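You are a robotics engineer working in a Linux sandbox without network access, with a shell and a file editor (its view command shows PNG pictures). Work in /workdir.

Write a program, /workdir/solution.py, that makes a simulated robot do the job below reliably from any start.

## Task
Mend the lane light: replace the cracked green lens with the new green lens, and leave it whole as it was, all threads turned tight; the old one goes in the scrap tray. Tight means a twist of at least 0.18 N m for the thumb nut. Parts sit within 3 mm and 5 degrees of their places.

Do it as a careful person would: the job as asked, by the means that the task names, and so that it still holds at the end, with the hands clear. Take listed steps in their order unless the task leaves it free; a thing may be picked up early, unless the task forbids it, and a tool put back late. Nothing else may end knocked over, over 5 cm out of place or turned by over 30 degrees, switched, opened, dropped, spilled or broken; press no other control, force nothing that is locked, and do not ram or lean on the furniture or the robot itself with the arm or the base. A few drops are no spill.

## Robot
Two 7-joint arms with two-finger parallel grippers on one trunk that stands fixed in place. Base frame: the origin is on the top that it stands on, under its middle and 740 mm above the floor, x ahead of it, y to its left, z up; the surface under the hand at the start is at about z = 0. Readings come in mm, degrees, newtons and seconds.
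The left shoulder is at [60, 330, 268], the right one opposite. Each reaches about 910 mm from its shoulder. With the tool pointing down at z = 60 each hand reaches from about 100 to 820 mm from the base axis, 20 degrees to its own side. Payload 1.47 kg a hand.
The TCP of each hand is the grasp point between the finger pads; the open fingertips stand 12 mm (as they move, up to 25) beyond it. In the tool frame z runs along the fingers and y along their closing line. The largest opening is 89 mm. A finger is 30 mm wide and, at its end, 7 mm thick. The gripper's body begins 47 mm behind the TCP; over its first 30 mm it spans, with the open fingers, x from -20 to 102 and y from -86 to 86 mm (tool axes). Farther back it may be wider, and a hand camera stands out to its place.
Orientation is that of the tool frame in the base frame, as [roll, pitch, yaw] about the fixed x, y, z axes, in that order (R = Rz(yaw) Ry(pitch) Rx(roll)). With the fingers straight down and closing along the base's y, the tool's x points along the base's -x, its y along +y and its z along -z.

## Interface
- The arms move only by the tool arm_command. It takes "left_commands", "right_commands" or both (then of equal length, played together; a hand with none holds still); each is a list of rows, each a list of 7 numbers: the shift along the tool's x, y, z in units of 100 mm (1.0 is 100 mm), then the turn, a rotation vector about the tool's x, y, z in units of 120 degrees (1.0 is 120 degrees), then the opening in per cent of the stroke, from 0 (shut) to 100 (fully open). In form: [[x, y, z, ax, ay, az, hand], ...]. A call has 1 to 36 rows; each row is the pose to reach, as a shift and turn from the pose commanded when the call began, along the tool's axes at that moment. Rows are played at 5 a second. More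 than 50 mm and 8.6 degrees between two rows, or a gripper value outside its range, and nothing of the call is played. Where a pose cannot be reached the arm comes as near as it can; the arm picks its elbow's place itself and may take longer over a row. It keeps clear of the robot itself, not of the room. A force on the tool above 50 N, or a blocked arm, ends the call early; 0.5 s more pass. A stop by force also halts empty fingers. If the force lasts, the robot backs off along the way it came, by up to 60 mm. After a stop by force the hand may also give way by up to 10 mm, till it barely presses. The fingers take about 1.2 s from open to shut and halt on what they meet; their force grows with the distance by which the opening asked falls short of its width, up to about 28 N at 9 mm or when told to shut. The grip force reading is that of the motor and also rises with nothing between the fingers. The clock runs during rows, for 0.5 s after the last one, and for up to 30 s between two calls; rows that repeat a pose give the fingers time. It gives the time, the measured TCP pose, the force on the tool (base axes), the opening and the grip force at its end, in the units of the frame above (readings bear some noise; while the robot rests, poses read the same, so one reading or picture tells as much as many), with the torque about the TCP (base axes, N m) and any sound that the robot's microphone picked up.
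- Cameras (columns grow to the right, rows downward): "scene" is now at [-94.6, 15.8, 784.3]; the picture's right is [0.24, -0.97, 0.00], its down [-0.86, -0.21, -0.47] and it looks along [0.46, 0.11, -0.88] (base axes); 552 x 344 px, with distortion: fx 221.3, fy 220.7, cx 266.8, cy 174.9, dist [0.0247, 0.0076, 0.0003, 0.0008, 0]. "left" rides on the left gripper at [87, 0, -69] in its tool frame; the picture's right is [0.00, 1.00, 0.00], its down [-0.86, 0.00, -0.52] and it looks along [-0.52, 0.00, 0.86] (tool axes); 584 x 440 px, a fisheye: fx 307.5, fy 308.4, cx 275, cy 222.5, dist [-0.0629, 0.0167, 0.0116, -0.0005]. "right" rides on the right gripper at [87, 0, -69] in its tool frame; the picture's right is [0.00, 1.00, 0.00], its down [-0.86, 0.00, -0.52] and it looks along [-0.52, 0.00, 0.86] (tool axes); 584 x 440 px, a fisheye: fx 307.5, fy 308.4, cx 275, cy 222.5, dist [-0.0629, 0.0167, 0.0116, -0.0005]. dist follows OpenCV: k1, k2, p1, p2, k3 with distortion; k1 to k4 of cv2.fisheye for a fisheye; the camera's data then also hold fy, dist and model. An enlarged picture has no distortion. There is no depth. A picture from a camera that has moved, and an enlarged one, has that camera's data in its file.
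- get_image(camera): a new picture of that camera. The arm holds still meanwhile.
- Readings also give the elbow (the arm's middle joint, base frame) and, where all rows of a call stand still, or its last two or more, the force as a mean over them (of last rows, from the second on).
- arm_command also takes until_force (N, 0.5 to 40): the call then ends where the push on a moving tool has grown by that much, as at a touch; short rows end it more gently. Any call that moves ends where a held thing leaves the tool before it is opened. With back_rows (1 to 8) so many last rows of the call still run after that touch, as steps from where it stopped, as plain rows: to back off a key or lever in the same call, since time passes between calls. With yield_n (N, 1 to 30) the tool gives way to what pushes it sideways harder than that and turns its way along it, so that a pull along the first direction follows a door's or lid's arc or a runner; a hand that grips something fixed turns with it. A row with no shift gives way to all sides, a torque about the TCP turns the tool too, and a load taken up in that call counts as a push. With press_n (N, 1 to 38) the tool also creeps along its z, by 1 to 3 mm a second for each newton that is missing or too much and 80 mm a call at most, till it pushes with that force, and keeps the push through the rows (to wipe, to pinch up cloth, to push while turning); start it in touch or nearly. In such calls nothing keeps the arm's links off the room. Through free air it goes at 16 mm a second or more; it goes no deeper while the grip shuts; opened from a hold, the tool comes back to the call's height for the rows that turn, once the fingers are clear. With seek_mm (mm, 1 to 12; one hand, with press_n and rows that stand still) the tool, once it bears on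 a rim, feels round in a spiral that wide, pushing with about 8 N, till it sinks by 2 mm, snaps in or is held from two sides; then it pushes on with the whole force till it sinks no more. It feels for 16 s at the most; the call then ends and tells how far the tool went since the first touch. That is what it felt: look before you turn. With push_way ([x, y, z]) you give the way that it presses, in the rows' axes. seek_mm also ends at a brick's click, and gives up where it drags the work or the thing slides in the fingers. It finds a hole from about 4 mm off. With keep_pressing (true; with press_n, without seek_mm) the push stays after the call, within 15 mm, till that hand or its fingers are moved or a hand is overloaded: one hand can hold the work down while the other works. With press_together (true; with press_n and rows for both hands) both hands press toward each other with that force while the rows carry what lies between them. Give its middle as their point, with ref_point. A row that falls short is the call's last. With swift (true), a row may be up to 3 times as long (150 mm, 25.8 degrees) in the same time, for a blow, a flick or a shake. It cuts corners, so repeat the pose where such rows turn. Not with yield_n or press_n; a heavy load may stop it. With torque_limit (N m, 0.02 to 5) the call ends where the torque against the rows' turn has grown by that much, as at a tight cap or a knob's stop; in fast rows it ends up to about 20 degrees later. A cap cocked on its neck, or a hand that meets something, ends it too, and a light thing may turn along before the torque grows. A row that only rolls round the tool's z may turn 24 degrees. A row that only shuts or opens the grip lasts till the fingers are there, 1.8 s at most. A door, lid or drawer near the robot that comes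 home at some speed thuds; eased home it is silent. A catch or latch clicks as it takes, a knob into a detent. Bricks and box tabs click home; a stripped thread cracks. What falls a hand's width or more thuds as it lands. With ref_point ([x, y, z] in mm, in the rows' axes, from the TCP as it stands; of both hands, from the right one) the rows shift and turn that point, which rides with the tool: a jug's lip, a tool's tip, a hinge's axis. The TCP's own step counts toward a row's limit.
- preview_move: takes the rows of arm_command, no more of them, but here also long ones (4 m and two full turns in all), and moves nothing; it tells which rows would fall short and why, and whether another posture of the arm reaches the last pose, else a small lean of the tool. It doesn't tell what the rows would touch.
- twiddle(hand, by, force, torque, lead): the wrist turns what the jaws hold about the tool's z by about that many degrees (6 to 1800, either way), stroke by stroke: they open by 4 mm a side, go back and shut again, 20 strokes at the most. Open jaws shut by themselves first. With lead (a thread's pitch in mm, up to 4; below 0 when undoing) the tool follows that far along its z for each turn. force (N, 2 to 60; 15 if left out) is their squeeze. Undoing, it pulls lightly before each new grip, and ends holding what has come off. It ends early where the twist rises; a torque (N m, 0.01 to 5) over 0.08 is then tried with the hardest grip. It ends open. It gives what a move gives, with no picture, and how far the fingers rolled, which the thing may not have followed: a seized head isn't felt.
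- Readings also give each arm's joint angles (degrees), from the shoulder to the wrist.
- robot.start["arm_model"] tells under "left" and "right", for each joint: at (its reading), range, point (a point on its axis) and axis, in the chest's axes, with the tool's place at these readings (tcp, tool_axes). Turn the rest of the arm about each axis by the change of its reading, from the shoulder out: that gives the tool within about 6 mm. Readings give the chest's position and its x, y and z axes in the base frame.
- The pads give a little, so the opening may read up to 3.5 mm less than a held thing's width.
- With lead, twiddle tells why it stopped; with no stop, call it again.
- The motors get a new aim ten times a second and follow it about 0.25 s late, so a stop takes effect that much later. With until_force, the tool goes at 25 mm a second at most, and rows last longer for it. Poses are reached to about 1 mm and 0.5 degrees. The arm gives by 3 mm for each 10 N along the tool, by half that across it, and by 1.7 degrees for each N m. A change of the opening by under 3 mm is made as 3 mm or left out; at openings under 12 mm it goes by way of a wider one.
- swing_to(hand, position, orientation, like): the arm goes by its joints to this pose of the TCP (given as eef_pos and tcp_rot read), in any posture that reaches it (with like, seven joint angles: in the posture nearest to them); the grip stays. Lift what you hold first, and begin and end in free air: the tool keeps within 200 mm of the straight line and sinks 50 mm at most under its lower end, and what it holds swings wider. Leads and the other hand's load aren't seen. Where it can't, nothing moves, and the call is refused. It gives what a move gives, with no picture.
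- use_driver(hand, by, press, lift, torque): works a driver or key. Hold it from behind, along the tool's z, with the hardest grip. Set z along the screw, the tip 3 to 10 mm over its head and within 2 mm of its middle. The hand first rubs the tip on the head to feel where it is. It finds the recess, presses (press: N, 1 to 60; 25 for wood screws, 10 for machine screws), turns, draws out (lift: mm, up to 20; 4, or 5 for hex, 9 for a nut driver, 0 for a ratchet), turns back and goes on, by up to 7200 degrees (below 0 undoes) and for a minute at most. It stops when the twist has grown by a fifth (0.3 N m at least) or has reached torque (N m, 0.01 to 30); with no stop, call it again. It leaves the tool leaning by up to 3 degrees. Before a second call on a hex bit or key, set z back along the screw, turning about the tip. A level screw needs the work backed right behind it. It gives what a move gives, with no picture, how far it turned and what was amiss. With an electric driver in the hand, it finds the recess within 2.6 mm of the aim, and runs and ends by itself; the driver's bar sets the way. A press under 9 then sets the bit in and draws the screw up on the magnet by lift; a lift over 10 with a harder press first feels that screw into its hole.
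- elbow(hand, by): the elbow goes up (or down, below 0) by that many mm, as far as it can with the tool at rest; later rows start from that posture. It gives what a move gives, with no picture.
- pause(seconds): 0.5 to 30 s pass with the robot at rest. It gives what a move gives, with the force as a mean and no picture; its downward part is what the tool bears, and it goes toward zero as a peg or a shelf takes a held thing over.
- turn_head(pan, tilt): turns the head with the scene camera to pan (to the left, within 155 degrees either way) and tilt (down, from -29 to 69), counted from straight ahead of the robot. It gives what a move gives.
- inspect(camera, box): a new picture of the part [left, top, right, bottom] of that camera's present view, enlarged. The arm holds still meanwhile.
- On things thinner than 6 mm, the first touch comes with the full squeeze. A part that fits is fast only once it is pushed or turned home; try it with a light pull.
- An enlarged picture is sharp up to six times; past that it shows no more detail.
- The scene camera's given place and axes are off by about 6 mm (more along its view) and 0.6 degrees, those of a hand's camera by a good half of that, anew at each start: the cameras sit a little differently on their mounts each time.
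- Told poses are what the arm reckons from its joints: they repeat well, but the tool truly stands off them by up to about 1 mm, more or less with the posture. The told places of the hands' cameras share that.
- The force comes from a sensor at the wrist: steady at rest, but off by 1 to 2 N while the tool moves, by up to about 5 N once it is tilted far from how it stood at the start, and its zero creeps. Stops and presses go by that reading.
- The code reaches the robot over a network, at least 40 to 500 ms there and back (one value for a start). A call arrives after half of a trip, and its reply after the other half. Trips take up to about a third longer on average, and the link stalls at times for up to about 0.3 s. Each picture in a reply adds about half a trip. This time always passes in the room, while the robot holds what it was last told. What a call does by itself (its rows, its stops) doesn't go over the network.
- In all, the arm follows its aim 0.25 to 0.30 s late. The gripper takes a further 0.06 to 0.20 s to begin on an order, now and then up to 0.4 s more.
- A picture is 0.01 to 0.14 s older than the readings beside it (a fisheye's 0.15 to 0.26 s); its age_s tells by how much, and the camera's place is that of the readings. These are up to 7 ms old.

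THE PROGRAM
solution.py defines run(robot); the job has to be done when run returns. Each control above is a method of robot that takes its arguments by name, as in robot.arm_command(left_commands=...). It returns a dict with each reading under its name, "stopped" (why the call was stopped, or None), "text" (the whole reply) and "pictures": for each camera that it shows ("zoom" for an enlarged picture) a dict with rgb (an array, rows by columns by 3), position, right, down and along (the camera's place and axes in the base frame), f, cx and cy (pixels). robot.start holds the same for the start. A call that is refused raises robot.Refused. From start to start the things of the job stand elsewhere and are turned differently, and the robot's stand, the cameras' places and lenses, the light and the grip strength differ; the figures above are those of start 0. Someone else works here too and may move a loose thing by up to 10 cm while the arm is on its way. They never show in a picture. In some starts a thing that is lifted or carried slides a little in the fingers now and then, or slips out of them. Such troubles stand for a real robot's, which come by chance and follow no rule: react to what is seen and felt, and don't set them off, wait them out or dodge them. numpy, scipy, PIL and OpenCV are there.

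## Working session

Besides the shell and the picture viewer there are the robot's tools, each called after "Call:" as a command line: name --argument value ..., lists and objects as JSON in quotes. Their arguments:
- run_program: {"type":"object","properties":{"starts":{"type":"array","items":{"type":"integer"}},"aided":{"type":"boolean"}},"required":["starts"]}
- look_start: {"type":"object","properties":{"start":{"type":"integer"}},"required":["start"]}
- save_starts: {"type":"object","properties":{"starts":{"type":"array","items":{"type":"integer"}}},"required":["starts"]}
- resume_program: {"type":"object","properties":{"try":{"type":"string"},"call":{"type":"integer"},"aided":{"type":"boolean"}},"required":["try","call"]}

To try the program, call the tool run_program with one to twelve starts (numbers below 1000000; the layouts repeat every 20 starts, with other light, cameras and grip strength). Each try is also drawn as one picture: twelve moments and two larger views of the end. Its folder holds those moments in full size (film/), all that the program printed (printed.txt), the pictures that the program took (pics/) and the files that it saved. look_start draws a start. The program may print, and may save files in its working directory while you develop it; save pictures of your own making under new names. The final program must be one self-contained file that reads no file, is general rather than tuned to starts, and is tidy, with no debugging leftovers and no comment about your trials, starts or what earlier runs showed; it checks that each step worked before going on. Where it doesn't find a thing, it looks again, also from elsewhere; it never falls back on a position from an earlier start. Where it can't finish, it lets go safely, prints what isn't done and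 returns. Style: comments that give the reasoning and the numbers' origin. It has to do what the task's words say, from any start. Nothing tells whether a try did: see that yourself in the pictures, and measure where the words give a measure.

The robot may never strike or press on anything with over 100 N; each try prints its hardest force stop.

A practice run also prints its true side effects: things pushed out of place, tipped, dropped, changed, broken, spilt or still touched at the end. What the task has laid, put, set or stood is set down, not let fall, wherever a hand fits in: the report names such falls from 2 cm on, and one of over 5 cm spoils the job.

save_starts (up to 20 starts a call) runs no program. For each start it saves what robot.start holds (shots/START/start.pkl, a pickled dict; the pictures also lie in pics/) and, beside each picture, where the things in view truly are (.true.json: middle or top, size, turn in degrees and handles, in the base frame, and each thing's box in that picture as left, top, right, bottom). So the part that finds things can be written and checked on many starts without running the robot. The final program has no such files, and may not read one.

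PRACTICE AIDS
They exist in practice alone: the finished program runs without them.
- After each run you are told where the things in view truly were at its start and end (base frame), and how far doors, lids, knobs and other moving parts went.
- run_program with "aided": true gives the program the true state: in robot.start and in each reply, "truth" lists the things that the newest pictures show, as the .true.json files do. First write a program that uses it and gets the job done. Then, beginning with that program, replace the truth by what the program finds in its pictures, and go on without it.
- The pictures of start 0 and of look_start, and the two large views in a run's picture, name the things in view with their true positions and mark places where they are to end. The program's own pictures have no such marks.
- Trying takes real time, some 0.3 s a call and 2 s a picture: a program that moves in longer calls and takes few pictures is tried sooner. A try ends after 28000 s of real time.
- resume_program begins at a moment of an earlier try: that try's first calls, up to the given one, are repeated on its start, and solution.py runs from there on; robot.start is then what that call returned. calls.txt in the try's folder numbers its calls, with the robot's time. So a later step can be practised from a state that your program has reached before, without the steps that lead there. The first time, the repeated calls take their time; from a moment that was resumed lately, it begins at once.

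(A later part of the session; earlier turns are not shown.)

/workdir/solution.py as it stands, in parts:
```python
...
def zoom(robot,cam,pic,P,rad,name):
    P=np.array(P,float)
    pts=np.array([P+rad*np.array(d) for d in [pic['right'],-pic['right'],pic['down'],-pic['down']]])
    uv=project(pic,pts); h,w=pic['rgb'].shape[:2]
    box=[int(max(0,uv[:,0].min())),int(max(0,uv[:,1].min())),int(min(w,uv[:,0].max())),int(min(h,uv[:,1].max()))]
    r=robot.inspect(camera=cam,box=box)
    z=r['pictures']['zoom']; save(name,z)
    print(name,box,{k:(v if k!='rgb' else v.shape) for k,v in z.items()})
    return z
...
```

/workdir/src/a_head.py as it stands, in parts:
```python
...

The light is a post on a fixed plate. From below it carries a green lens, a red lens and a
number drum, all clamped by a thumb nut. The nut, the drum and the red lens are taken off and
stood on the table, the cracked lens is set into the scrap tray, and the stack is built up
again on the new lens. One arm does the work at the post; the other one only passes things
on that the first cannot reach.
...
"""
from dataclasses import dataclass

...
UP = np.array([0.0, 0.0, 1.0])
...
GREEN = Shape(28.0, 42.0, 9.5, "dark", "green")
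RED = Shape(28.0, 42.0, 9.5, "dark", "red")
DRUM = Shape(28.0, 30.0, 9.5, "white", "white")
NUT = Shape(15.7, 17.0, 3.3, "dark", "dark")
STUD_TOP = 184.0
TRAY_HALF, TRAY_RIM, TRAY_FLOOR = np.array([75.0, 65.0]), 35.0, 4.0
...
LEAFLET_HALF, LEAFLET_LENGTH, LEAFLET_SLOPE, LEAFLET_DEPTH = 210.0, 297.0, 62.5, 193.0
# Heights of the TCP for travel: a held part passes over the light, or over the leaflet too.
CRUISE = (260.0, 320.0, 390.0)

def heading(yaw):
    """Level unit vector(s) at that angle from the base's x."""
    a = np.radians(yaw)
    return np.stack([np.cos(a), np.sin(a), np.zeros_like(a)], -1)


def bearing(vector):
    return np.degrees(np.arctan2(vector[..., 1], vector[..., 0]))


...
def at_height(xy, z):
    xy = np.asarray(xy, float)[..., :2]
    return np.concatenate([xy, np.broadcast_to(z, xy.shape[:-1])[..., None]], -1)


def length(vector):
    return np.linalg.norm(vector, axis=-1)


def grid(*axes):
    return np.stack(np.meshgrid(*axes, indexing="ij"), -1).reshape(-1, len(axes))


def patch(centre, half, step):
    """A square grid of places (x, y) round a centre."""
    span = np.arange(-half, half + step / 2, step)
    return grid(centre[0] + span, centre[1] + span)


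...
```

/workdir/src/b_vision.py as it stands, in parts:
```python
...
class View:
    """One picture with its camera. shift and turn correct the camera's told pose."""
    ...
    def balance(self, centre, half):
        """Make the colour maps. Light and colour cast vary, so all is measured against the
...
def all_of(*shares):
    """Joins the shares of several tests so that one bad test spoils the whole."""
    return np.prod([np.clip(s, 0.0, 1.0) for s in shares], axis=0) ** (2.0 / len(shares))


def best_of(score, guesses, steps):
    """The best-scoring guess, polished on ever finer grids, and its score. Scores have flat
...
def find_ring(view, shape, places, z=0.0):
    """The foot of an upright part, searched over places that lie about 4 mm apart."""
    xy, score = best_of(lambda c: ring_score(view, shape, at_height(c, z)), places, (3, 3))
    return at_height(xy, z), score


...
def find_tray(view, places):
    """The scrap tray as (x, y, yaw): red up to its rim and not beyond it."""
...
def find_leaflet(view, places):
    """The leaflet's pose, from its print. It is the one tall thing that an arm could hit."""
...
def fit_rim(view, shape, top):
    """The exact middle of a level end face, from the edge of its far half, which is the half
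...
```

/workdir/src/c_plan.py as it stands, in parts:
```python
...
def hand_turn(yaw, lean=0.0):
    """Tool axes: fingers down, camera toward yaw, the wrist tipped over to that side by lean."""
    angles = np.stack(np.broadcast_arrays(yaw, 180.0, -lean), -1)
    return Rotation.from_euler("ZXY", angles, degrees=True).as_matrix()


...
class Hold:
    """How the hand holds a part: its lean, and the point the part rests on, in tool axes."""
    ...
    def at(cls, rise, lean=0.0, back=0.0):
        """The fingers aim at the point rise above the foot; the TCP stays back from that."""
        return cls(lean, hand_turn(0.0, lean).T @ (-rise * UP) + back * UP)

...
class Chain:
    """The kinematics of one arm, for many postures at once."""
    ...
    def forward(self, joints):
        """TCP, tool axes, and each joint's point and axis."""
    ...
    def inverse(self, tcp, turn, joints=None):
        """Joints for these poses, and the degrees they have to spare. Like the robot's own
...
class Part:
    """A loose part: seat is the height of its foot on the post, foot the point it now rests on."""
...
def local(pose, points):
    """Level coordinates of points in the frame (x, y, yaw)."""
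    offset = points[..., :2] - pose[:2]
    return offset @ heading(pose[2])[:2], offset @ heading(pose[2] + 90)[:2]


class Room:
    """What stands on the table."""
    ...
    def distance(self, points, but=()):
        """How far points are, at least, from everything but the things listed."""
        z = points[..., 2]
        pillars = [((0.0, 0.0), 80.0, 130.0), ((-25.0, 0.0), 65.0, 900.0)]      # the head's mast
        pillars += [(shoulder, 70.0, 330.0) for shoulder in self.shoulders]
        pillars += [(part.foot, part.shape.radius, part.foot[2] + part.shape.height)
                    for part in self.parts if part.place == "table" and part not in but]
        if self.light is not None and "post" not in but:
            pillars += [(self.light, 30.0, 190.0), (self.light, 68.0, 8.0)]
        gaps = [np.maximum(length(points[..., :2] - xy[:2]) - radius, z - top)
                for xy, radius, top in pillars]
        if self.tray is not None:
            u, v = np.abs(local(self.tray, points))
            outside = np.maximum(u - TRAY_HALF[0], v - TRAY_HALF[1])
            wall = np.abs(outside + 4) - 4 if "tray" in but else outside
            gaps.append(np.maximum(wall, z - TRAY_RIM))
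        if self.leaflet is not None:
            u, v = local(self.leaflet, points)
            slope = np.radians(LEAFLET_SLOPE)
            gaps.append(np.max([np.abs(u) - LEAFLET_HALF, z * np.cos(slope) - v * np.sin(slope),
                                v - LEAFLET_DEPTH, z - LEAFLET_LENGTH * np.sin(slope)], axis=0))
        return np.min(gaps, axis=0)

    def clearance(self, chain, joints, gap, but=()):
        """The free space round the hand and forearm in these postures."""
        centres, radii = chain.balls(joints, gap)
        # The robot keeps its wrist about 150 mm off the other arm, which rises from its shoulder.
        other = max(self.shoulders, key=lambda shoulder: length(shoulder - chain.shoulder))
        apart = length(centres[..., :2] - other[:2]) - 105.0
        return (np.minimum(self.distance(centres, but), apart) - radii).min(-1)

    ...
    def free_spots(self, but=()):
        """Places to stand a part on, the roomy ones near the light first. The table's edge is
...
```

```bash
cd /workdir && python - <<'E'
s=open('/workdir/src/a_head.py').read()
s=s.replace('CRUISE = (260.0, 320.0, 390.0)','CRUISE = (260.0, 335.0, 400.0)')
open('/workdir/src/a_head.py','w').write(s)
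s=open('/workdir/src/c_plan.py').read()
a=s.index('        if self.leaflet is not None:'); b=s.index('        return np.min(gaps')
s=s[:a]+'''        slope = np.radians(LEAFLET_SLOPE)
        faces = [z - LEAFLET_LENGTH * np.sin(slope)]    # till it is found, it may be anywhere
        if self.leaflet is not None:
            u, v = local(self.leaflet, points)
            faces += [np.abs(u) - LEAFLET_HALF, v - LEAFLET_DEPTH,
                      z * np.cos(slope) - v * np.sin(slope)]
        gaps.append(np.max(faces, axis=0))
'''+s[b:]
open('/workdir/src/c_plan.py','w').write(s)
E
cat > src/d_arm.py <<'E'


# ---------------------------------------------------------------------------------------------
# Moving.
# ---------------------------------------------------------------------------------------------

class Mishap(Exception):
    """A step did not work out."""


class Arm:
    """One arm. Rows count from the commanded pose, which the robot doesn't tell: aim tracks it."""

    STROKE = 88.8

    def __init__(self, robot, side):
        self.robot, self.side = robot, side
        self.chain = Chain(robot.start["arm_model"][side], np.array(robot.start["chest position"]))
        self.camera_error = np.zeros(6)
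        self.read(robot.start)
        self.opening = self.gap

    def read(self, reply):
        """Take over a reply's readings, aim at where the hand is, and give the cause of a stop."""
        self.tcp, angles, self.gap, self.joints, self.moment = (
            np.array(reply[f"{self.side}_{name}"], float)
            for name in ("eef_pos", "tcp_rot", "finger_gap", "joint angles", "moment"))
        self.turn = Rotation.from_euler("xyz", angles, degrees=True).as_matrix()
        self.aim = self.tcp, self.turn
        return reply["stopped"]

    @property
    def yaw(self):
        return bearing(self.turn[:, 1]) + 90.0

    def rows(self, tcp, turn, step):
        """A straight way in rows of step mm, and one more for the arm to catch up."""
        start, axes = self.aim
        shift = axes.T @ (tcp - start)
        roll = Rotation.from_matrix(axes.T @ turn).as_rotvec(degrees=True)
        count = min(35, 1 + int(max(length(shift) / step, length(roll) / 8)))
        shares = np.minimum(np.arange(1, count + 2) / count, 1.0)
        hand = min(100.0, float(100 * self.opening / self.STROKE))
        rows = np.outer(shares, [*(shift / 100), *(roll / 120)]).tolist()
        return {f"{self.side}_commands": [[*row, hand] for row in rows]}

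    def feel(self, tcp, turn=None, step=4.0, **options):
        """Go straight toward a pose; gives the cause if the robot stopped on the way."""
        turn = self.aim[1] if turn is None else turn
        stopped = self.read(self.robot.arm_command(**self.rows(tcp, turn, step), **options))
        gave_way = "yield_n" in options or "press_n" in options
        if not stopped and not gave_way and length(self.tcp - tcp) < 5:
            self.aim = tcp, turn
        return stopped

    def move(self, tcp, turn=None, step=45.0, **options):
        """Go straight to a pose through what should be free air."""
        stopped = self.feel(tcp, turn, step, **options)
        if stopped or length(self.tcp - tcp) >= 5:
            raise Mishap(stopped or f"the {self.side} hand fell short")

    def fingers(self, opening):
        if opening != self.opening:
            self.opening = opening
            self.feel(*self.aim)

    def rise(self, height, **options):
        if self.aim[0][2] < height - 2:
            self.move(at_height(self.aim[0], height), **options)

    def reaches(self, tcp):
        reply = self.robot.preview_move(**self.rows(tcp, self.aim[1], 45.0))
        return "fall short" not in reply["text"]

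    def fly(self, room, tcp, turn):
        """Rise, and swing by the joints to above a pose, at the lowest height that is clear."""
        for height in CRUISE:
            start, end = (at_height(at, max(height, at[2])) for at in (self.aim[0], tcp))
            first, _ = self.chain.inverse(start[None], self.turn[None], self.joints[None])
            last, _ = self.chain.inverse(end[None], turn[None])
            way = np.linspace(first[0], last[0], 30)
            # A held part reaches up to 52 mm from the TCP.
            if (room.distance(self.chain.forward(way)[0]).min() > 62
                    and room.clearance(self.chain, way, self.STROKE).min() > 5):
                break
        self.rise(height)
        stopped = self.read(self.robot.swing_to(
            hand=self.side, position=end.tolist(), like=last[0].tolist(),
            orientation=Rotation.from_matrix(turn).as_euler("xyz", degrees=True).tolist()))
        if stopped or length(self.tcp - end) >= 5:
            raise Mishap(stopped or f"the {self.side} hand fell short")
        self.aim = end, turn

    def park(self, room):
        """High up and out to the arm's own side, out of the other arm's and the head's way."""
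        outward = 45.0 * np.sign(self.chain.shoulder[1])
        tcp = at_height(self.chain.shoulder + 380 * heading(outward), 450.0)
        if length(self.tcp[:2] - tcp[:2]) > 20:
            self.fly(room, tcp, hand_turn(outward))

    def twiddle(self, by, torque):
        """Turn the nut along its thread (M6: 1 mm a turn); gives the cause of a stop and the roll."""
        reply = self.robot.twiddle(hand=self.side, by=by, force=20, torque=torque,
                                   lead=float(np.sign(by)))
        stopped = self.read(reply)
        self.opening = self.gap if self.gap > 2 * NUT.radius + 4 else 0.0
        return stopped, abs(reply["fingers rolled"])

    def view(self, picture, turn, error):
        """A picture taken with the tool at turn, by a camera that is off by error (tool axes)."""
        twist = Rotation.from_rotvec(turn @ error[3:], degrees=True).as_matrix()
        return View(picture, turn @ error[:3], twist)

    def look(self):
        picture = self.robot.get_image(camera=self.side)["pictures"][self.side]
        return self.view(picture, self.turn, self.camera_error).balance(self.tcp, 200.0)
E
cat > src/e_job.py <<'E'


# ---------------------------------------------------------------------------------------------
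# The job.
# ---------------------------------------------------------------------------------------------

# From above, the fingertips (22 to 25 mm beyond the TCP) stay 4 mm or more over what the part
# stands on. Over the red lens the palm would meet the stud at a rise of 39.
UPRIGHT = {NUT: Hold.at(29.0), DRUM: Hold.at(28.0), RED: Hold.at(43.0), GREEN: Hold.at(36.0)}
# The green lens sits too far down the post for that; the hand has to lean past the post.
LEANING = Hold.at(25.0, lean=40.0, back=8.0)
YAWS = np.arange(0.0, 360.0, 10.0)
TABLE = grid(np.arange(-50.0, 800.0, 4.0), np.arange(-750.0, 750.0, 4.0))


class Job:
    def __init__(self, robot):
        self.robot = robot
        self.arms = [Arm(robot, "left"), Arm(robot, "right")]
        self.nut = Part("thumb nut", NUT, 170.0)
        self.drum = Part("number drum", DRUM, 140.0)
        self.red = Part("red lens", RED, 98.0)
        self.old = Part("cracked lens", GREEN, 56.0)
        self.new = Part("new lens", GREEN, 56.0, "lost")
        self.room = Room([arm.chain.shoulder for arm in self.arms],
                         [self.nut, self.drum, self.red, self.old, self.new])
        self.main = None                # the arm that works at the post
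        self.head_error = np.zeros(3)
        self.todo = [
            ("find the light", self.find_light),
            ("find the tray, the leaflet and the new lens", self.survey),
            ("take off the thumb nut", lambda: self.bring(self.nut, "table")),
            ("take off the number drum", lambda: self.bring(self.drum, "table")),
            ("take off the red lens", lambda: self.bring(self.red, "table")),
            ("put the cracked lens in the tray", lambda: self.bring(self.old, "tray")),
            ("fit the new lens", lambda: self.bring(self.new, "post")),
            ("fit the red lens", lambda: self.bring(self.red, "post")),
            ("fit the number drum", lambda: self.bring(self.drum, "post")),
            ("fit the thumb nut", lambda: self.bring(self.nut, "post")),
            ("tighten the thumb nut", self.tighten),
            ("take the hands away", self.park)]

    # Getting about

    def park(self, but=None):
        for arm in self.arms:
            if arm is not but:
                arm.park(self.room)

    def hover(self, arm, hold, foot, above, ease, yaws=YAWS):
        """Bring the hand above a place, at the easiest yaw at which the robot can go on down."""
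        self.park(but=arm)
        for index in np.argsort(-ease)[:6]:
            if ease[index] <= 0:
                break
            tcp, turn = hold.pose(foot, yaws[index])
            try:
                arm.fly(self.room, tcp + above * UP, turn)
            except self.robot.Refused:
                continue
            if arm.reaches(tcp):
                if arm.tcp[2] > tcp[2] + above + 2:
                    arm.move(tcp + above * UP)
                return yaws[index]
        raise Mishap(f"the {arm.side} hand finds no free way down")

    def look_down(self, arm, xy, height, yaws=YAWS, lean=0.0):
        hold, foot = Hold.at(0.0, lean), at_height(xy, height)
        ease = self.room.ease(arm.chain, hold, foot, yaws, arm.gap)[0]
        self.hover(arm, hold, foot, 0.0, ease, yaws)
        return arm.look()

    def nearest_arm(self, xy):
        return min(self.arms, key=lambda arm: length(arm.chain.shoulder[:2] - xy[:2]))

    # Finding things

    def head_view(self, pan):
        self.park()
        self.robot.turn_head(pan=pan, tilt=62)
        picture = self.robot.get_image(camera="scene")["pictures"]["scene"]
        return View(picture, self.head_error).balance((280.0, 0.0), 250.0)

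    def all_views(self):
        """Ever more views of the table: the head's, then the hands', looking outward."""
        yield self.head_view(0)
        for reach, angle in grid((280.0, 430.0), (35.0, -35.0, 0.0)):
            xy = reach * heading(angle)
            try:
                yield self.look_down(self.nearest_arm(xy), xy, CRUISE[-1], angle + YAWS[15:22])
            except Mishap:
                continue

    def find_light(self):
        for view in self.all_views():
            xy, score = find_light(view, TABLE)
            self.main = self.nearest_arm(xy)
            if score > 0.15 and self.calibrate(xy):
                self.first_view = view
                shift = at_height(self.room.light - xy, 0.0)
                view.origin += shift
                if view.picture.get("model") != "fisheye":
                    self.head_error = shift
                for part in (self.nut, self.drum, self.red, self.old):
                    part.foot = at_height(self.room.light, part.seat)
                return
        raise Mishap("the light is nowhere to be seen")

    def sight_nut(self, view, near):
        """The middle of the nut's top, taken to be where it is on the whole light."""
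        def score(xy):
            tops = at_height(xy, self.nut.seat + NUT.height)
            drum = view.arc(at_height(xy, self.nut.seat), 23.0, -110, 110)
            return all_of(view.has("dark", view.arc(tops, 13.0)).mean(-1),
                          1 - view.has("dark", drum, 1.0).mean(-1),
                          0.5 + view.has("white", drum).mean(-1) / 2)
        xy, best = best_of(score, patch(near, 48, 3), (2, 2))
        return fit_rim(view, NUT, at_height(xy, self.nut.seat + NUT.height)) if best > 0.6 else None

    def calibrate(self, xy):
        """Find the post and the hand camera's error together: seen from all sides, the nut
        has to be in one place. The error alone would spoil a fit that has 0.8 mm of play."""
        arm, sights = self.main, []
        for first, height, lean in ((0, 295, 0), (12, 295, 0), (24, 295, 0), (24, 400, 0),
                                    (None, 335, LEANING.lean)):
            yaws = YAWS if first is None else YAWS[first:first + 5]
            view = self.look_down(arm, xy, height, yaws, lean)
            top = self.sight_nut(view, xy)
            if top is not None:
                sights.append((view.origin, top - view.origin, arm.turn))
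                xy = top[:2]
        if len(sights) < 3:
            return False

        def misses(guess):
            error, found = guess[2:], []
            for origin, ray, turn in sights:
                shift = turn @ error[:3]
                way = Rotation.from_rotvec(turn @ error[3:], degrees=True).apply(ray)
                found.extend((origin + shift + way * (ray[2] - shift[2]) / way[2])[:2] - guess[:2])
            # Each over its usual size: 0.4 mm for the arm's pose, 3 mm and 0.35 deg for the mount.
            return np.concatenate([np.array(found) / 0.4, error[:3] / 3.0, error[3:] / 0.35])

        fit = least_squares(misses, [*xy, *np.zeros(6)], loss="soft_l1", f_scale=2.0)
        self.room.light, arm.camera_error = fit.x[:2], fit.x[2:]
        note("calib", fit.x, fit.fun[:-6] * 0.4)
        return True

    def survey(self):
        room = self.room
        for view in itertools.chain([self.first_view], self.all_views()):
            if room.tray is None:
                pose, score = find_tray(view, TABLE[::3])
                note("tray", pose, score)
                room.tray = pose if score > 0.55 else None
            if room.leaflet is None:
                pose, score = find_leaflet(view, TABLE[::3])
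                note("leaflet", pose, score)
                room.leaflet = pose if score > 0.72 else None
            if room.tray is not None and room.leaflet is not None:
                if not self.sight(self.first_view, self.new, TABLE):
                    self.search(self.new)
                return
        raise Mishap("the tray or the leaflet is nowhere to be seen")

    def sight(self, view, part, places):
        """Look for a part on the free table among these places, and note where it is."""
        free = self.room.distance(at_height(places, 0.0), [part]) > 0
        foot, score = find_ring(view, part.shape, places[free])
        note("sight", part.name, foot, score)
        if score < 0.6:
            return False
        top = fit_rim(view, part.shape, foot + part.shape.height * UP)
        note("   rim", top)
        part.place, part.foot = "table", foot if top is None else at_height(top, 0.0)
        return True

    def search(self, part):
        if not any(self.sight(view, part, TABLE) for view in self.all_views()):
            raise Mishap(f"the {part.name} is nowhere to be seen")

    def sight_tray(self, arm):
        """Look at the tray from close by; it may have been moved."""
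        for _ in range(3):
            view = self.look_down(arm, self.room.tray, CRUISE[0])
            pose, score = find_tray(view, patch(self.room.tray, 140, 7))
            note("tray close", pose, score)
            moved = length(pose[:2] - self.room.tray[:2])
            if score > 0.55:
                self.room.tray = pose
                if moved < 40:
                    return
        raise Mishap("the tray is not where it was")

    # Moving parts

    def post_hold(self, part):
        return LEANING if part.shape is GREEN else UPRIGHT[part.shape]

    def ease(self, arm, hold, part, place, feet=None, yaws=YAWS):
        """How well the arm takes or leaves the part at a place, for each foot and yaw."""
        if feet is None:
            feet = (at_height(self.room.light, part.seat) if place == "post"
                    else at_height(self.room.tray, TRAY_FLOOR))
        ease = self.room.ease(arm.chain, hold, feet, yaws, self.opening(part, place), [part, place])
        if place == "post" and (arm is not self.main or abs(hold.lean - self.post_hold(part).lean) > 15):
            return np.minimum(ease, -1.0)
        return ease

    @staticmethod
    def opening(part, place):
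        return 2 * part.shape.radius + (12.0 if place == "tray" else 24.0)

    def route(self, part, goal):
        """The arm, the hold and the place for the next carry: to the goal if one grip does
        it, else to a free spot from which another grip or the other arm does."""
        holds = {UPRIGHT[part.shape], self.post_hold(part)}
        ways = [(arm, hold) for arm in self.arms for hold in holds]
        take = np.array([self.ease(*way, part, part.place, part.foot).max() for way in ways])
        leave = np.array([1.0 if goal == "table" else self.ease(*way, part, goal).max()
                          for way in ways])
        own = np.array([0.05 * (arm is self.main) for arm, _ in ways])
        direct = np.minimum(np.minimum(take, leave), 0.45)
        if goal != "table" and direct.max() > 0.3:
            return *ways[np.argmax(direct + own)], goal, None
        if goal == "table":
            leave = np.array([self.ease(*way, part, "post").max() for way in ways])
        spots = self.room.free_spots([part])[:60]
        there = np.array([self.ease(*way, part, "table", spots, YAWS[::3]).max(1) for way in ways])
        onward = np.minimum(there, leave[:, None]).max(0)
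        total = np.minimum(np.minimum(there, take[:, None]), onward)
        if total.size == 0 or total.max() <= 0:
            raise Mishap(f"no hand gets at the {part.name}")
        good = total >= min(total.max() - 0.1, 0.8)
        way, spot = np.unravel_index(np.argmax(good + own[:, None] - 1e-4 * np.arange(len(spots))),
                                     total.shape)
        return *ways[way], "table", spots[spot]

    def bring(self, part, goal):
        """Carry a part to the table, the tray or the post, whatever goes wrong on the way."""
        for _ in range(8):
            if part.place == "lost":
                self.search(part)
            if part.place == goal:
                return
            arm, hold, place, spot = self.route(part, goal)
            note("route", part.name, arm.side, hold.lean, place, spot)
            try:
                self.take(arm, hold, part, place)
                if place == "post":
                    self.fit(arm, hold, part)
                else:
                    self.set_down(arm, hold, part, place, spot)
            except Mishap as mishap:
                print(f"{part.name}: {mishap}")
                self.recover(arm, hold, part)
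        raise Mishap(f"the {part.name} did not get there in eight tries")

    def recover(self, arm, hold, part):
        arm.look()
        self.robot.get_image(camera="scene")
        arm.fingers(80.0)
        arm.rise(CRUISE[1])
        arm.look()
        part.place = "lost"

    def holds(self, arm, part):
        if abs(arm.gap - 2 * part.shape.radius) > 4:
            raise Mishap("it is not between the fingers")

    def take(self, arm, hold, part, bound_for):
        """Grip a part and lift it clear. One that stands loose is looked at just before."""
        self.park(but=arm)
        arm.fingers(self.opening(part, part.place))
        for _ in range(4):
            expected = part.foot
            ease = self.ease(arm, hold, part, part.place, part.foot)[0]
            if part is self.drum and bound_for == "post":
                ease = np.minimum(ease, self.ease(arm, hold, part, "post", None, YAWS - part.turned)[0])
            above = 50.0 if part.place == "post" else 80.0 + 1.25 * hold.lean
            yaw = self.hover(arm, hold, part.foot, above, ease)
            if part.place != "post" and not self.sight(arm.look(), part, patch(part.foot, 140, 4)):
                raise Mishap("it is not where it was")
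            if length(part.foot - expected) < 12:
                break
        tcp, _ = hold.pose(part.foot, yaw)
        if above > 50:
            arm.move(tcp + 50 * UP)
        arm.move(tcp, step=5.0, until_force=6)
        if part is self.nut and part.place == "post":
            self.unscrew(arm, hold)
        arm.fingers(0.0)
        self.holds(arm, part)
        note_look(arm, "gripped")
        part.turned -= arm.yaw
        part.place = "hand"
        arm.rise(CRUISE[0], step=20.0)
        self.holds(arm, part)
        note_look(arm, "lifted")

    def let_go(self, arm, hold, part, place):
        part.place, part.foot = place, arm.tcp + arm.turn @ hold.foot
        part.turned += arm.yaw
        arm.fingers(self.opening(part, place))
        arm.rise(CRUISE[0])

    def set_down(self, arm, hold, part, place, foot):
        if place == "tray":
            self.sight_tray(arm)
            foot = at_height(self.room.tray, TRAY_FLOOR)
        yaw = self.hover(arm, hold, foot, 50.0, self.ease(arm, hold, part, place, foot)[0])
        self.holds(arm, part)
        tcp, _ = hold.pose(foot, yaw)
        arm.feel(tcp - 5 * UP, until_force=4)
        self.holds(arm, part)
        note("set down", arm.tcp - tcp)
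        if arm.tcp[2] > tcp[2] + 12:
            raise Mishap("something is in the way under it")
        self.let_go(arm, hold, part, place)
        part.foot = foot

    def fit(self, arm, hold, part):
        """Lower a part over the post to its seat, or the nut onto the start of its thread."""
        yaws = np.array([-part.turned]) if part is self.drum else YAWS
        seat = at_height(self.room.light, part.seat)
        ease = self.ease(arm, hold, part, "post", seat, yaws)[0]
        yaw = self.hover(arm, hold, seat, STUD_TOP + 15 - part.seat, ease, yaws)
        self.holds(arm, part)
        note_look(arm, "over post")
        tcp, turn = hold.pose(seat, yaw)
        if part is self.nut:
            arm.move(tcp + (STUD_TOP + 2 - part.seat) * UP, step=3.0, until_force=4)
            arm.feel(*arm.aim, press_n=6, seek_mm=5)
            note("nut on", arm.tcp - tcp)
            if abs(arm.tcp[2] - tcp[2] - 6) > 3:
                raise Mishap("it did not find the stud")
            part.place, part.foot = "post", arm.tcp + arm.turn @ hold.foot
            return
        # The post's cone (168 down to 160) centres the bore; the hand gives way to it.
        arm.feel(tcp + (172 - part.seat) * UP, step=5.0, until_force=6)
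        arm.feel(tcp + (152 - part.seat) * UP, step=2.0, until_force=20, yield_n=2.5)
        note("cone", arm.tcp - tcp)
        arm.feel(at_height(arm.tcp, tcp[2] - 4), until_force=10, yield_n=2.5)
        note("seat", arm.tcp - tcp)
        if arm.tcp[2] > tcp[2] + 3:
            raise Mishap("it sticks on the post")
        self.let_go(arm, hold, part, "post")
        part.foot = seat

    # The thumb nut

    def unscrew(self, arm, hold):
        """Undo the nut till the hand holds it free. The hand drifts, so it is centred anew."""
        foot = self.nut.foot
        for _ in range(8):
            _, rolled = arm.twiddle(-1800, 0.6)
            if arm.opening == 0:
                arm.rise(arm.tcp[2] + 12, step=3.0, until_force=12)
                return
            foot = at_height(foot, min(foot[2] + rolled / 360, self.nut.seat + 6))
            arm.move(*hold.pose(foot, arm.yaw))
        raise Mishap("it does not come off its thread")

    def tighten(self):
        arm, hold, foot = self.main, UPRIGHT[NUT], self.nut.foot
        for _ in range(8):
            stopped, rolled = arm.twiddle(1800, 0.3)
            foot = at_height(foot, max(foot[2] - rolled / 360, self.nut.seat))
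            arm.move(*hold.pose(foot, arm.yaw))
            if stopped and self.twist(arm) > 0.22:
                break
        else:
            raise Mishap("the nut does not get tight")
        arm.rise(CRUISE[0])
        top = self.sight_nut(arm.look(), self.room.light)
        note("final nut", top, self.room.light)

    def twist(self, arm):
        """The twist (N m) that the nut bears without turning on, tried up to about 0.3."""
        arm.fingers(0.0)
        start, rest = arm.aim, arm.moment[2]
        for _ in range(8):
            arm.move(arm.aim[0], arm.aim[1] @ Rotation.from_euler("z", 1.5, degrees=True).as_matrix())
            twist = arm.moment[2] - rest
            note("twist", twist, rest)
            if twist > 0.27:
                break
        arm.fingers(self.opening(self.nut, "post"))
        arm.move(*start)
        return twist


def run(robot):
    job = Job(robot)
    try:
        while job.todo:
            note("==", job.todo[0][0])
            job.todo[0][1]()
            job.todo.pop(0)
        print("Done.")
    except (Mishap, robot.Refused) as trouble:
        print(f"Stopped: {trouble}. Not done: " + "; ".join(name for name, _ in job.todo) + ".")
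E
sed -i 's/^from dataclasses import dataclass/import itertools\nfrom dataclasses import dataclass/' src/a_head.py
cat > dev/z_dev.py <<'E'


# ---- dev hooks
import time, traceback
np.set_printoptions(precision=2, suppress=True, linewidth=200)
_LOG = open("log.txt", "w")
_T = [0.0]
def note(*a):
    a = [round(float(x), 2) if isinstance(x, (float, np.floating)) else x for x in a]
    print(f"[{_T[0]:.0f}]", *a, file=_LOG, flush=True)
def note_look(arm, what):
    note("look", what); arm.look()
_print = print
class _Proxy:
    def __init__(s, r):
        s._r = r; s.start = r.start; s.Refused = r.Refused; s.n = 0; s.seen = {}; s.last = r.start; s.pics = []
    def __getattr__(s, name):
        f = getattr(s._r, name)
        def call(**kw):
            s.n += 1
            opts = {k: (np.round(v[-1][:3], 2).tolist() + [round(v[-1][6])] if k.endswith("commands") else np.round(v, 1).tolist() if isinstance(v, list) else v) for k, v in kw.items()}
            try:
                r = f(**kw)
            except s.Refused as e:
                note("  #", s.n, name, opts, "REFUSED", e); raise
            _T[0] = r.get("t", _T[0])
            side = kw.get("hand") or kw.get("camera") or ("left" if "left_commands" in kw else "right")
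            msg = ""
            if side + "_eef_pos" in r:
                s.last = r
                msg = f"p {r[side+'_eef_pos']} gap {r[side+'_finger_gap']} F {r[side+'_contact_force']}"
                if name == "swing_to": msg += f" q {r[side+'_joint angles']}"
            if name == "preview_move": msg = r["text"]
            if name == "twiddle": msg += f" rolled {r.get('fingers rolled')}"
            snd = [l for l in r["text"].split("\n") if "sound" in l or "hear" in l]
            note("  #", s.n, name, opts, msg, "STOP " + r["stopped"] if r.get("stopped") else "", *(["SOUND"] + snd if snd else []))
            if name in ("get_image", "inspect"):
                t = r.get("truth") or []
                t = t["things"] if isinstance(t, dict) else t
                for x in t:
                    v = (x.get("centre", x.get("top")), x["yaw"], x.get("tilt"))
                    if s.seen.get(x["name"]) != v:
                        note("      truth", x["name"], *v)
                    s.seen[x["name"]] = v
                p = dict(list(r["pictures"].values())[0])
                p["rgb"] = cv2.imencode(".png", p["rgb"])[1]
                s.pics.append(dict(n=s.n, cam=side, pic=p, truth=t, tcp=s.last.get(side + "_eef_pos"), rot=s.last.get(side + "_tcp_rot"), gap=s.last.get(side + "_finger_gap")))
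            return r
        return call
_run = run
def run(robot):
    global print
    import pickle
    def print(*a, **k):
        _print(*a, **k)
        if "file" not in k: note("PRINT", *a)
    p = _Proxy(robot)
    try:
        _run(p)
    except Exception:
        print(traceback.format_exc())
    pickle.dump(p.pics, open("pics.pkl", "wb"))
    _LOG.close()
E
cat > dev/build.sh <<'E'
#!/bin/bash
cd /workdir
if [ "$1" = final ]; then cat src/*.py | grep -v -E '^\s*note(_look)?\(' > solution.py; else cat src/*.py dev/z_dev.py $2 > solution.py; fi
python -m py_compile solution.py && wc -l solution.py; rm -rf __pycache__
E
chmod +x dev/build.sh; dev/build.sh dev
```

```text
1042 solution.py
```

Call:
run_program --starts '[0,1]' --aided true

```text
start 0: the program ran to its end; ended at 313 s after 112 calls; force stops 0; side effects: none; picture: runs/009_start0/film.png
truly, at the start (base frame, mm): green lens middle [241.0, -101.0, 21.0], turned -176.0 degrees; red lens middle [310.0, 30.0, 119.0], turned -90.0 degrees; number drum middle [310.0, 30.0, 155.0], turned -90.0 degrees; thumb nut middle [310.0, 30.0, 178.0], turned -90.0 degrees; cracked green lens middle [310.0, 30.0, 77.0], turned -90.0 degrees; scrap tray top [310.0, 340.0, 4.0], turned -90.0 degrees; leaflet middle [513.0, -147.0, 133.0], turned -103.0 degrees
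truly, at the end (base frame, mm): green lens middle [241.0, -101.0, 21.0], turned -176.0 degrees; red lens middle [310.0, 30.0, 119.0], turned -88.0 degrees; number drum middle [310.0, 30.0, 155.0], turned -91.0 degrees; thumb nut middle [260.0, -247.0, 9.0], turned -11.0 degrees; cracked green lens middle [310.0, 30.0, 77.0], turned -90.0 degrees; scrap tray top [310.0, 340.0, 4.0], turned -90.0 degrees; leaflet middle [513.0, -147.0, 133.0], turned -103.0 degrees
number drum: the left hand finds no free way down
red lens: the left hand finds no free way down
Stopped: the red lens is nowhere to be seen. Not done: take off the red lens; put the cracked lens in the tray; fit the new lens; fit the red lens; fit the number drum; fit the thumb nut; tighten the thumb nut; take the hands away.

start 1: the program ran to its end; ended at 662 s after 183 calls; force stops 0; side effects: none; picture: runs/009_start1/film.png
truly, at the start (base frame, mm): green lens middle [260.0, -115.0, 21.0], turned -134.0 degrees; red lens middle [310.0, -20.0, 119.0], turned -90.0 degrees; number drum middle [310.0, -20.0, 155.0], turned -90.0 degrees; thumb nut middle [310.0, -20.0, 178.0], turned -90.0 degrees; cracked green lens middle [310.0, -20.0, 77.0], turned -90.0 degrees; scrap tray top [310.0, 290.0, 4.0], turned -90.0 degrees; leaflet middle [544.0, -201.0, 133.0], turned -74.0 degrees; scrap tray middle [310.0, 290.0, 18.0], turned -90.0 degrees
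truly, at the end (base frame, mm): green lens middle [310.0, -20.0, 77.0], turned 46.0 degrees; red lens middle [311.0, -20.0, 119.0], turned -89.0 degrees; number drum middle [310.0, -21.0, 155.0], turned -89.0 degrees; thumb nut middle [310.0, -20.0, 178.0], turned 32.0 degrees; cracked green lens middle [305.0, 305.0, 25.0], turned 40.0 degrees; scrap tray top [310.0, 290.0, 4.0], turned -90.0 degrees
Done.
```

```bash
cd /workdir; grep -v "  #" runs/009_start0/log.txt | cut -c1-220 | head -50; grep -E "REFUSED|fall short" runs/009_start0/log.txt | cut -c1-330 | head -8; echo; grep -v "  #" runs/009_start1/log.txt | cut -c1-220
```

```text
[0] == find the light
[8]       truth green lens [241.0, -101.0, 21.0] -176.0 0
[8]       truth red lens [310.0, 30.0, 119.0] -90.0 0
[8]       truth number drum [310.0, 30.0, 155.0] -90.0 0
[8]       truth thumb nut [310.0, 30.0, 178.0] -90.0 0
[8]       truth cracked green lens [310.0, 30.0, 77.0] -90.0 0
[8]       truth scrap tray [310.0, 340.0, 4.0] -90.0 None
[12]       truth leaflet [513.0, -147.0, 133.0] -103.0 0
[12]       truth scrap tray [310.0, 340.0, 18.0] -90.0 0
[19]       truth scrap tray [310.0, 340.0, 4.0] -90.0 None
[19]       truth scrap tray [310.0, 340.0, 18.0] -90.0 0
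[25]       truth scrap tray [310.0, 340.0, 4.0] -90.0 None
[25]       truth scrap tray [310.0, 340.0, 18.0] -90.0 0
[28]       truth scrap tray [310.0, 340.0, 4.0] -90.0 None
[29]       truth scrap tray [310.0, 340.0, 18.0] -90.0 0
[29] calib [310.05  29.86   0.13  -1.29  -1.27   0.11   0.11   0.18] [-0.01 -0.04 -0.07  0.04 -0.02 -0.04  0.    0.1   0.09 -0.07]
[29] == find the tray, the leaflet and the new lens
[29] tray [311.71 335.48  90.36] 0.78
[29] leaflet [ 420.65 -124.04  255.87] 0.99
[29] sight new lens [ 239.42 -101.      0.  ] 0.88
[29]    rim [236.81 -99.98  42.  ]
[29] == take off the thumb nut
[29] route thumb nut left 0.0 table [ 260.05 -245.14    0.  ]
[230] look gripped
[230]       truth thumb nut [310.0, 29.0, 202.0] 89.0 0
[230]       truth scrap tray [310.0, 340.0, 4.0] -90.0 None
[230]       truth scrap tray [310.0, 340.0, 18.0] -90.0 0
[232] look lifted
[232]       truth thumb nut [310.0, 30.0, 239.0] 89.0 0
[232]       truth scrap tray [310.0, 340.0, 4.0] -90.0 None
[232]       truth scrap tray [310.0, 340.0, 18.0] -90.0 0
[240] set down [ 0.35 -1.36  0.9 ]
[244] == take off the number drum
[244] route number drum left 0.0 table [ 135.05 -170.14    0.  ]
[254] look gripped
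[254]       truth thumb nut [260.0, -247.0, 9.0] -11.0 0
[254]       truth scrap tray [310.0, 340.0, 4.0] -90.0 None
[254]       truth scrap tray [310.0, 340.0, 18.0] -90.0 0
[256] look lifted
[256]       truth number drum [310.0, 30.0, 247.0] -90.0 0
[256]       truth scrap tray [310.0, 340.0, 4.0] -90.0 None
[256]       truth scrap tray [310.0, 340.0, 18.0] -90.0 0
[256] PRINT number drum: the left hand finds no free way down
[256]       truth number drum [309.0, 30.0, 247.0] -90.0 0
[256]       truth scrap tray [310.0, 340.0, 4.0] -90.0 None
[256]       truth scrap tray [310.0, 340.0, 18.0] -90.0 0
[256]       truth scrap tray [310.0, 340.0, 4.0] -90.0 None
[256]       truth scrap tray [310.0, 340.0, 18.0] -90.0 0
[259]       truth number drum [310.0, 30.0, 155.0] -90.0 0
[259]       truth scrap tray [310.0, 340.0, 4.0] -90.0 None
[256]   # 55 swing_to {'hand': 'left', 'position': [135.0, -170.1, 260.0], 'like': [81.5, 5.8, -0.0, 104.7, 0.0, 69.5, 111.5], 'orientation': [180.0, 0.0, 30.0]} REFUSED it found no way there; nothing moved
[256]   # 56 swing_to {'hand': 'left', 'position': [135.0, -170.1, 260.0], 'like': [81.5, 5.8, -0.0, 104.7, 0.0, 69.5, 121.5], 'orientation': [180.0, 0.0, 40.0]} REFUSED it found no way there; nothing moved
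[256]   # 57 swing_to {'hand': 'left', 'position': [135.0, -170.1, 260.0], 'like': [81.5, 5.8, -0.0, 104.7, 0.0, 69.5, 131.5], 'orientation': [180.0, 0.0, 50.0]} REFUSED it found no way there; nothing moved
[256]   # 58 swing_to {'hand': 'left', 'position': [135.0, -170.1, 260.0], 'like': [81.5, 5.8, -0.0, 104.7, 0.0, 69.5, 101.5], 'orientation': [180.0, 0.0, 20.0]} REFUSED it found no way there; nothing moved
[256]   # 59 swing_to {'hand': 'left', 'position': [135.0, -170.1, 260.0], 'like': [81.5, 5.8, -0.0, 104.7, 0.0, 69.5, 141.5], 'orientation': [180.0, 0.0, 60.0]} REFUSED it found no way there; nothing moved
[256]   # 60 swing_to {'hand': 'left', 'position': [135.0, -170.1, 260.0], 'like': [81.5, 5.8, -0.0, 104.7, 0.0, 69.5, 151.5], 'orientation': [-180.0, 0.0, 70.0]} REFUSED it found no way there; nothing moved
[275]   # 77 swing_to {'hand': 'left', 'position': [135.0, -170.1, 260.0], 'like': [81.5, 5.8, -0.0, 104.7, 0.0, 69.5, 111.5], 'orientation': [180.0, 0.0, 30.0]} REFUSED it found no way there; nothing moved
[275]   # 78 swing_to {'hand': 'left', 'position': [135.0, -170.1, 260.0], 'like': [81.5, 5.8, -0.0, 104.7, 0.0, 69.5, 121.5], 'orientation': [180.0, 0.0, 40.0]} REFUSED it found no way there; nothing moved

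[0] == find the light
[9]       truth green lens [260.0, -115.0, 21.0] -134.0 0
[9]       truth red lens [310.0, -20.0, 119.0] -90.0 0
[9]       truth number drum [310.0, -20.0, 155.0] -90.0 0
[9]       truth thumb nut [310.0, -20.0, 178.0] -90.0 0
[9]       truth cracked green lens [310.0, -20.0, 77.0] -90.0 0
[9]       truth scrap tray [310.0, 290.0, 4.0] -90.0 None
[15]       truth leaflet [544.0, -201.0, 133.0] -74.0 0
[15]       truth scrap tray [310.0, 290.0, 18.0] -90.0 0
[21]       truth scrap tray [310.0, 290.0, 4.0] -90.0 None
[21]       truth scrap tray [310.0, 290.0, 18.0] -90.0 0
[30]       truth scrap tray [310.0, 290.0, 4.0] -90.0 None
[30]       truth scrap tray [310.0, 290.0, 18.0] -90.0 0
[33]       truth scrap tray [310.0, 290.0, 4.0] -90.0 None
[36]       truth scrap tray [310.0, 290.0, 18.0] -90.0 0
[36] calib [310.07 -20.53   2.95   0.08  -3.75  -0.16  -0.24   0.4 ] [-0.02 -0.27 -0.03  0.07 -0.1   0.07  0.13 -0.2   0.02  0.34]
[36] == find the tray, the leaflet and the new lens
[36] tray [314.  295.2  90.4] 0.83
[36] leaflet [ 458.08 -223.8   284.26] 1.0
[36] sight new lens [ 257.5  -116.08    0.  ] 0.99
[36]    rim [ 256.58 -116.25   42.  ]
[36] == take off the thumb nut
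[36] route thumb nut right 0.0 table [185.07 104.47   0.  ]
[230] look gripped
[230]       truth thumb nut [310.0, -20.0, 201.0] -46.0 0
[230]       truth scrap tray [310.0, 290.0, 4.0] -90.0 None
[230]       truth scrap tray [310.0, 290.0, 18.0] -90.0 0
[232] look lifted
[232]       truth thumb nut [310.0, -20.0, 240.0] -46.0 0
[232]       truth scrap tray [310.0, 290.0, 4.0] -90.0 None
[232]       truth scrap tray [310.0, 290.0, 18.0] -90.0 0
[242] set down [0.33 0.53 0.  ]
[246] == take off the number drum
[246] route number drum right 0.0 table [ 360.07 -345.53    0.  ]
[258] look gripped
[258]       truth thumb nut [185.0, 106.0, 9.0] -166.0 0
[258]       truth scrap tray [310.0, 290.0, 4.0] -90.0 None
[258]       truth scrap tray [310.0, 290.0, 18.0] -90.0 0
[261] look lifted
[261]       truth number drum [310.0, -20.0, 247.0] -90.0 0
[261]       truth scrap tray [310.0, 290.0, 4.0] -90.0 None
[261]       truth scrap tray [310.0, 290.0, 18.0] -90.0 0
[271] set down [0.43 0.43 0.6 ]
[275] == take off the red lens
[275] route red lens right 0.0 table [360.07 129.47   0.  ]
[287] look gripped
[287]       truth number drum [361.0, -344.0, 15.0] -139.0 0
[287]       truth scrap tray [310.0, 290.0, 4.0] -90.0 None
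[287]       truth scrap tray [310.0, 290.0, 18.0] -90.0 0
[290] look lifted
[290]       truth red lens [310.0, -20.0, 238.0] -90.0 0
[290]       truth scrap tray [310.0, 290.0, 4.0] -90.0 None
[290]       truth scrap tray [310.0, 290.0, 18.0] -90.0 0
[299] set down [0.53 0.13 0.5 ]
[303] == put the cracked lens in the tray
[303] route cracked lens right 40.0 tray None
[314] look gripped
[314]       truth red lens [361.0, 130.0, 21.0] 30.0 0
[314]       truth scrap tray [310.0, 290.0, 4.0] -90.0 None
[314]       truth scrap tray [310.0, 290.0, 18.0] -90.0 0
[318] look lifted
[318]       truth cracked green lens [310.0, -20.0, 250.0] -90.0 0
[318]       truth scrap tray [310.0, 290.0, 4.0] -90.0 None
[318]       truth scrap tray [310.0, 290.0, 18.0] -90.0 0
[322]       truth cracked green lens [312.0, 294.0, 249.0] 15.0 40
[322]       truth scrap tray [310.0, 290.0, 4.0] -90.0 None
[322]       truth scrap tray [310.0, 290.0, 18.0] -90.0 0
[322] tray close [305.17 302.92  -1.03] 0.71
[332] set down [ 0.1   0.83 -0.13]
[336] == fit the new lens
[336] route new lens right 40.0 post None
[345]       truth cracked green lens [305.0, 305.0, 25.0] 40.0 0
[345]       truth scrap tray [310.0, 290.0, 4.0] -90.0 None
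[345]       truth scrap tray [310.0, 290.0, 18.0] -90.0 0
[345] sight new lens [ 259.98 -118.05    0.  ] 0.9
[345]    rim [ 259.43 -115.81   42.  ]
[353] look gripped
[353]       truth scrap tray [310.0, 290.0, 4.0] -90.0 None
[353]       truth scrap tray [310.0, 290.0, 18.0] -90.0 0
[357] look lifted
[357]       truth green lens [259.0, -115.0, 250.0] -134.0 0
[357]       truth scrap tray [310.0, 290.0, 4.0] -90.0 None
[364] look over post
[364]       truth green lens [311.0, -20.0, 219.0] 46.0 0
[364]       truth scrap tray [310.0, 290.0, 18.0] -90.0 0
[370] cone [-0.22  0.3  96.07]
[377] seat [0.08 0.2  0.47]
[380] == fit the red lens
[380] route red lens right 0.0 post None
[386]       truth green lens [310.0, -20.0, 77.0] 46.0 0
[386]       truth scrap tray [310.0, 290.0, 4.0] -90.0 None
[386]       truth scrap tray [310.0, 290.0, 18.0] -90.0 0
[386] sight red lens [361.99 127.33   0.  ] 1.0
[386]    rim [361.25 129.07  42.  ]
[393] look gripped
[393]       truth scrap tray [310.0, 290.0, 4.0] -90.0 None
[393]       truth scrap tray [310.0, 290.0, 18.0] -90.0 0
[397] look lifted
[397]       truth red lens [361.0, 131.0, 238.0] 30.0 0
[397]       truth scrap tray [310.0, 290.0, 4.0] -90.0 None
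[397]       truth scrap tray [310.0, 290.0, 18.0] -90.0 0
[402] look over post
[402]       truth red lens [311.0, -20.0, 220.0] -89.0 0
[402]       truth scrap tray [310.0, 290.0, 4.0] -90.0 None
[402]       truth scrap tray [310.0, 290.0, 18.0] -90.0 0
[408] cone [-0.37  0.23 53.7 ]
[412] seat [-0.47  0.33  0.2 ]
[416] == fit the number drum
[416] route number drum right 0.0 post None
[420]       truth red lens [311.0, -20.0, 119.0] -89.0 0
[420]       truth scrap tray [310.0, 290.0, 4.0] -90.0 None
[420] sight number drum [ 362.07 -343.78    0.  ] 0.75
[420]    rim [ 359.23 -343.03   30.  ]
[428] look gripped
[432] look lifted
[432]       truth number drum [360.0, -344.0, 247.0] -139.0 0
[436] look over post
[436]       truth number drum [312.0, -20.0, 214.0] -90.0 0
[436]       truth scrap tray [310.0, 290.0, 18.0] -90.0 0
[442] cone [-1.27 -0.17 12.4 ]
[444] seat [-1.37 -0.07  0.1 ]
[448] == fit the thumb nut
[448] route thumb nut right 0.0 post None
[456]       truth number drum [310.0, -21.0, 155.0] -89.0 0
[456]       truth scrap tray [310.0, 290.0, 4.0] -90.0 None
[456]       truth scrap tray [310.0, 290.0, 18.0] -90.0 0
[456] sight thumb nut [186.16 105.16   0.  ] 1.0
[456]    rim [186.75 104.9   17.  ]
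[463] look gripped
[463]       truth thumb nut [186.0, 106.0, 9.0] -166.0 0
[463]       truth scrap tray [310.0, 290.0, 4.0] -90.0 None
[463]       truth scrap tray [310.0, 290.0, 18.0] -90.0 0
[467] look lifted
[467]       truth thumb nut [186.0, 106.0, 239.0] -166.0 0
[467]       truth scrap tray [310.0, 290.0, 4.0] -90.0 None
[467]       truth scrap tray [310.0, 290.0, 18.0] -90.0 0
[474] look over post
[474]       truth thumb nut [311.0, -21.0, 207.0] 24.0 0
[474]       truth scrap tray [310.0, 290.0, 4.0] -90.0 None
[474]       truth scrap tray [310.0, 290.0, 18.0] -90.0 0
[482] nut on [-1.87  0.33  6.1 ]
[482] == tighten the thumb nut
[654] twist 0.36 0.01
[659]       truth thumb nut [310.0, -20.0, 178.0] 32.0 0
[659]       truth scrap tray [310.0, 290.0, 4.0] -90.0 None
[659]       truth scrap tray [310.0, 290.0, 18.0] -90.0 0
[659] final nut [309.83 -21.32 187.  ] [310.07 -20.53]
[659] == take the hands away
[662] PRINT Done.
```

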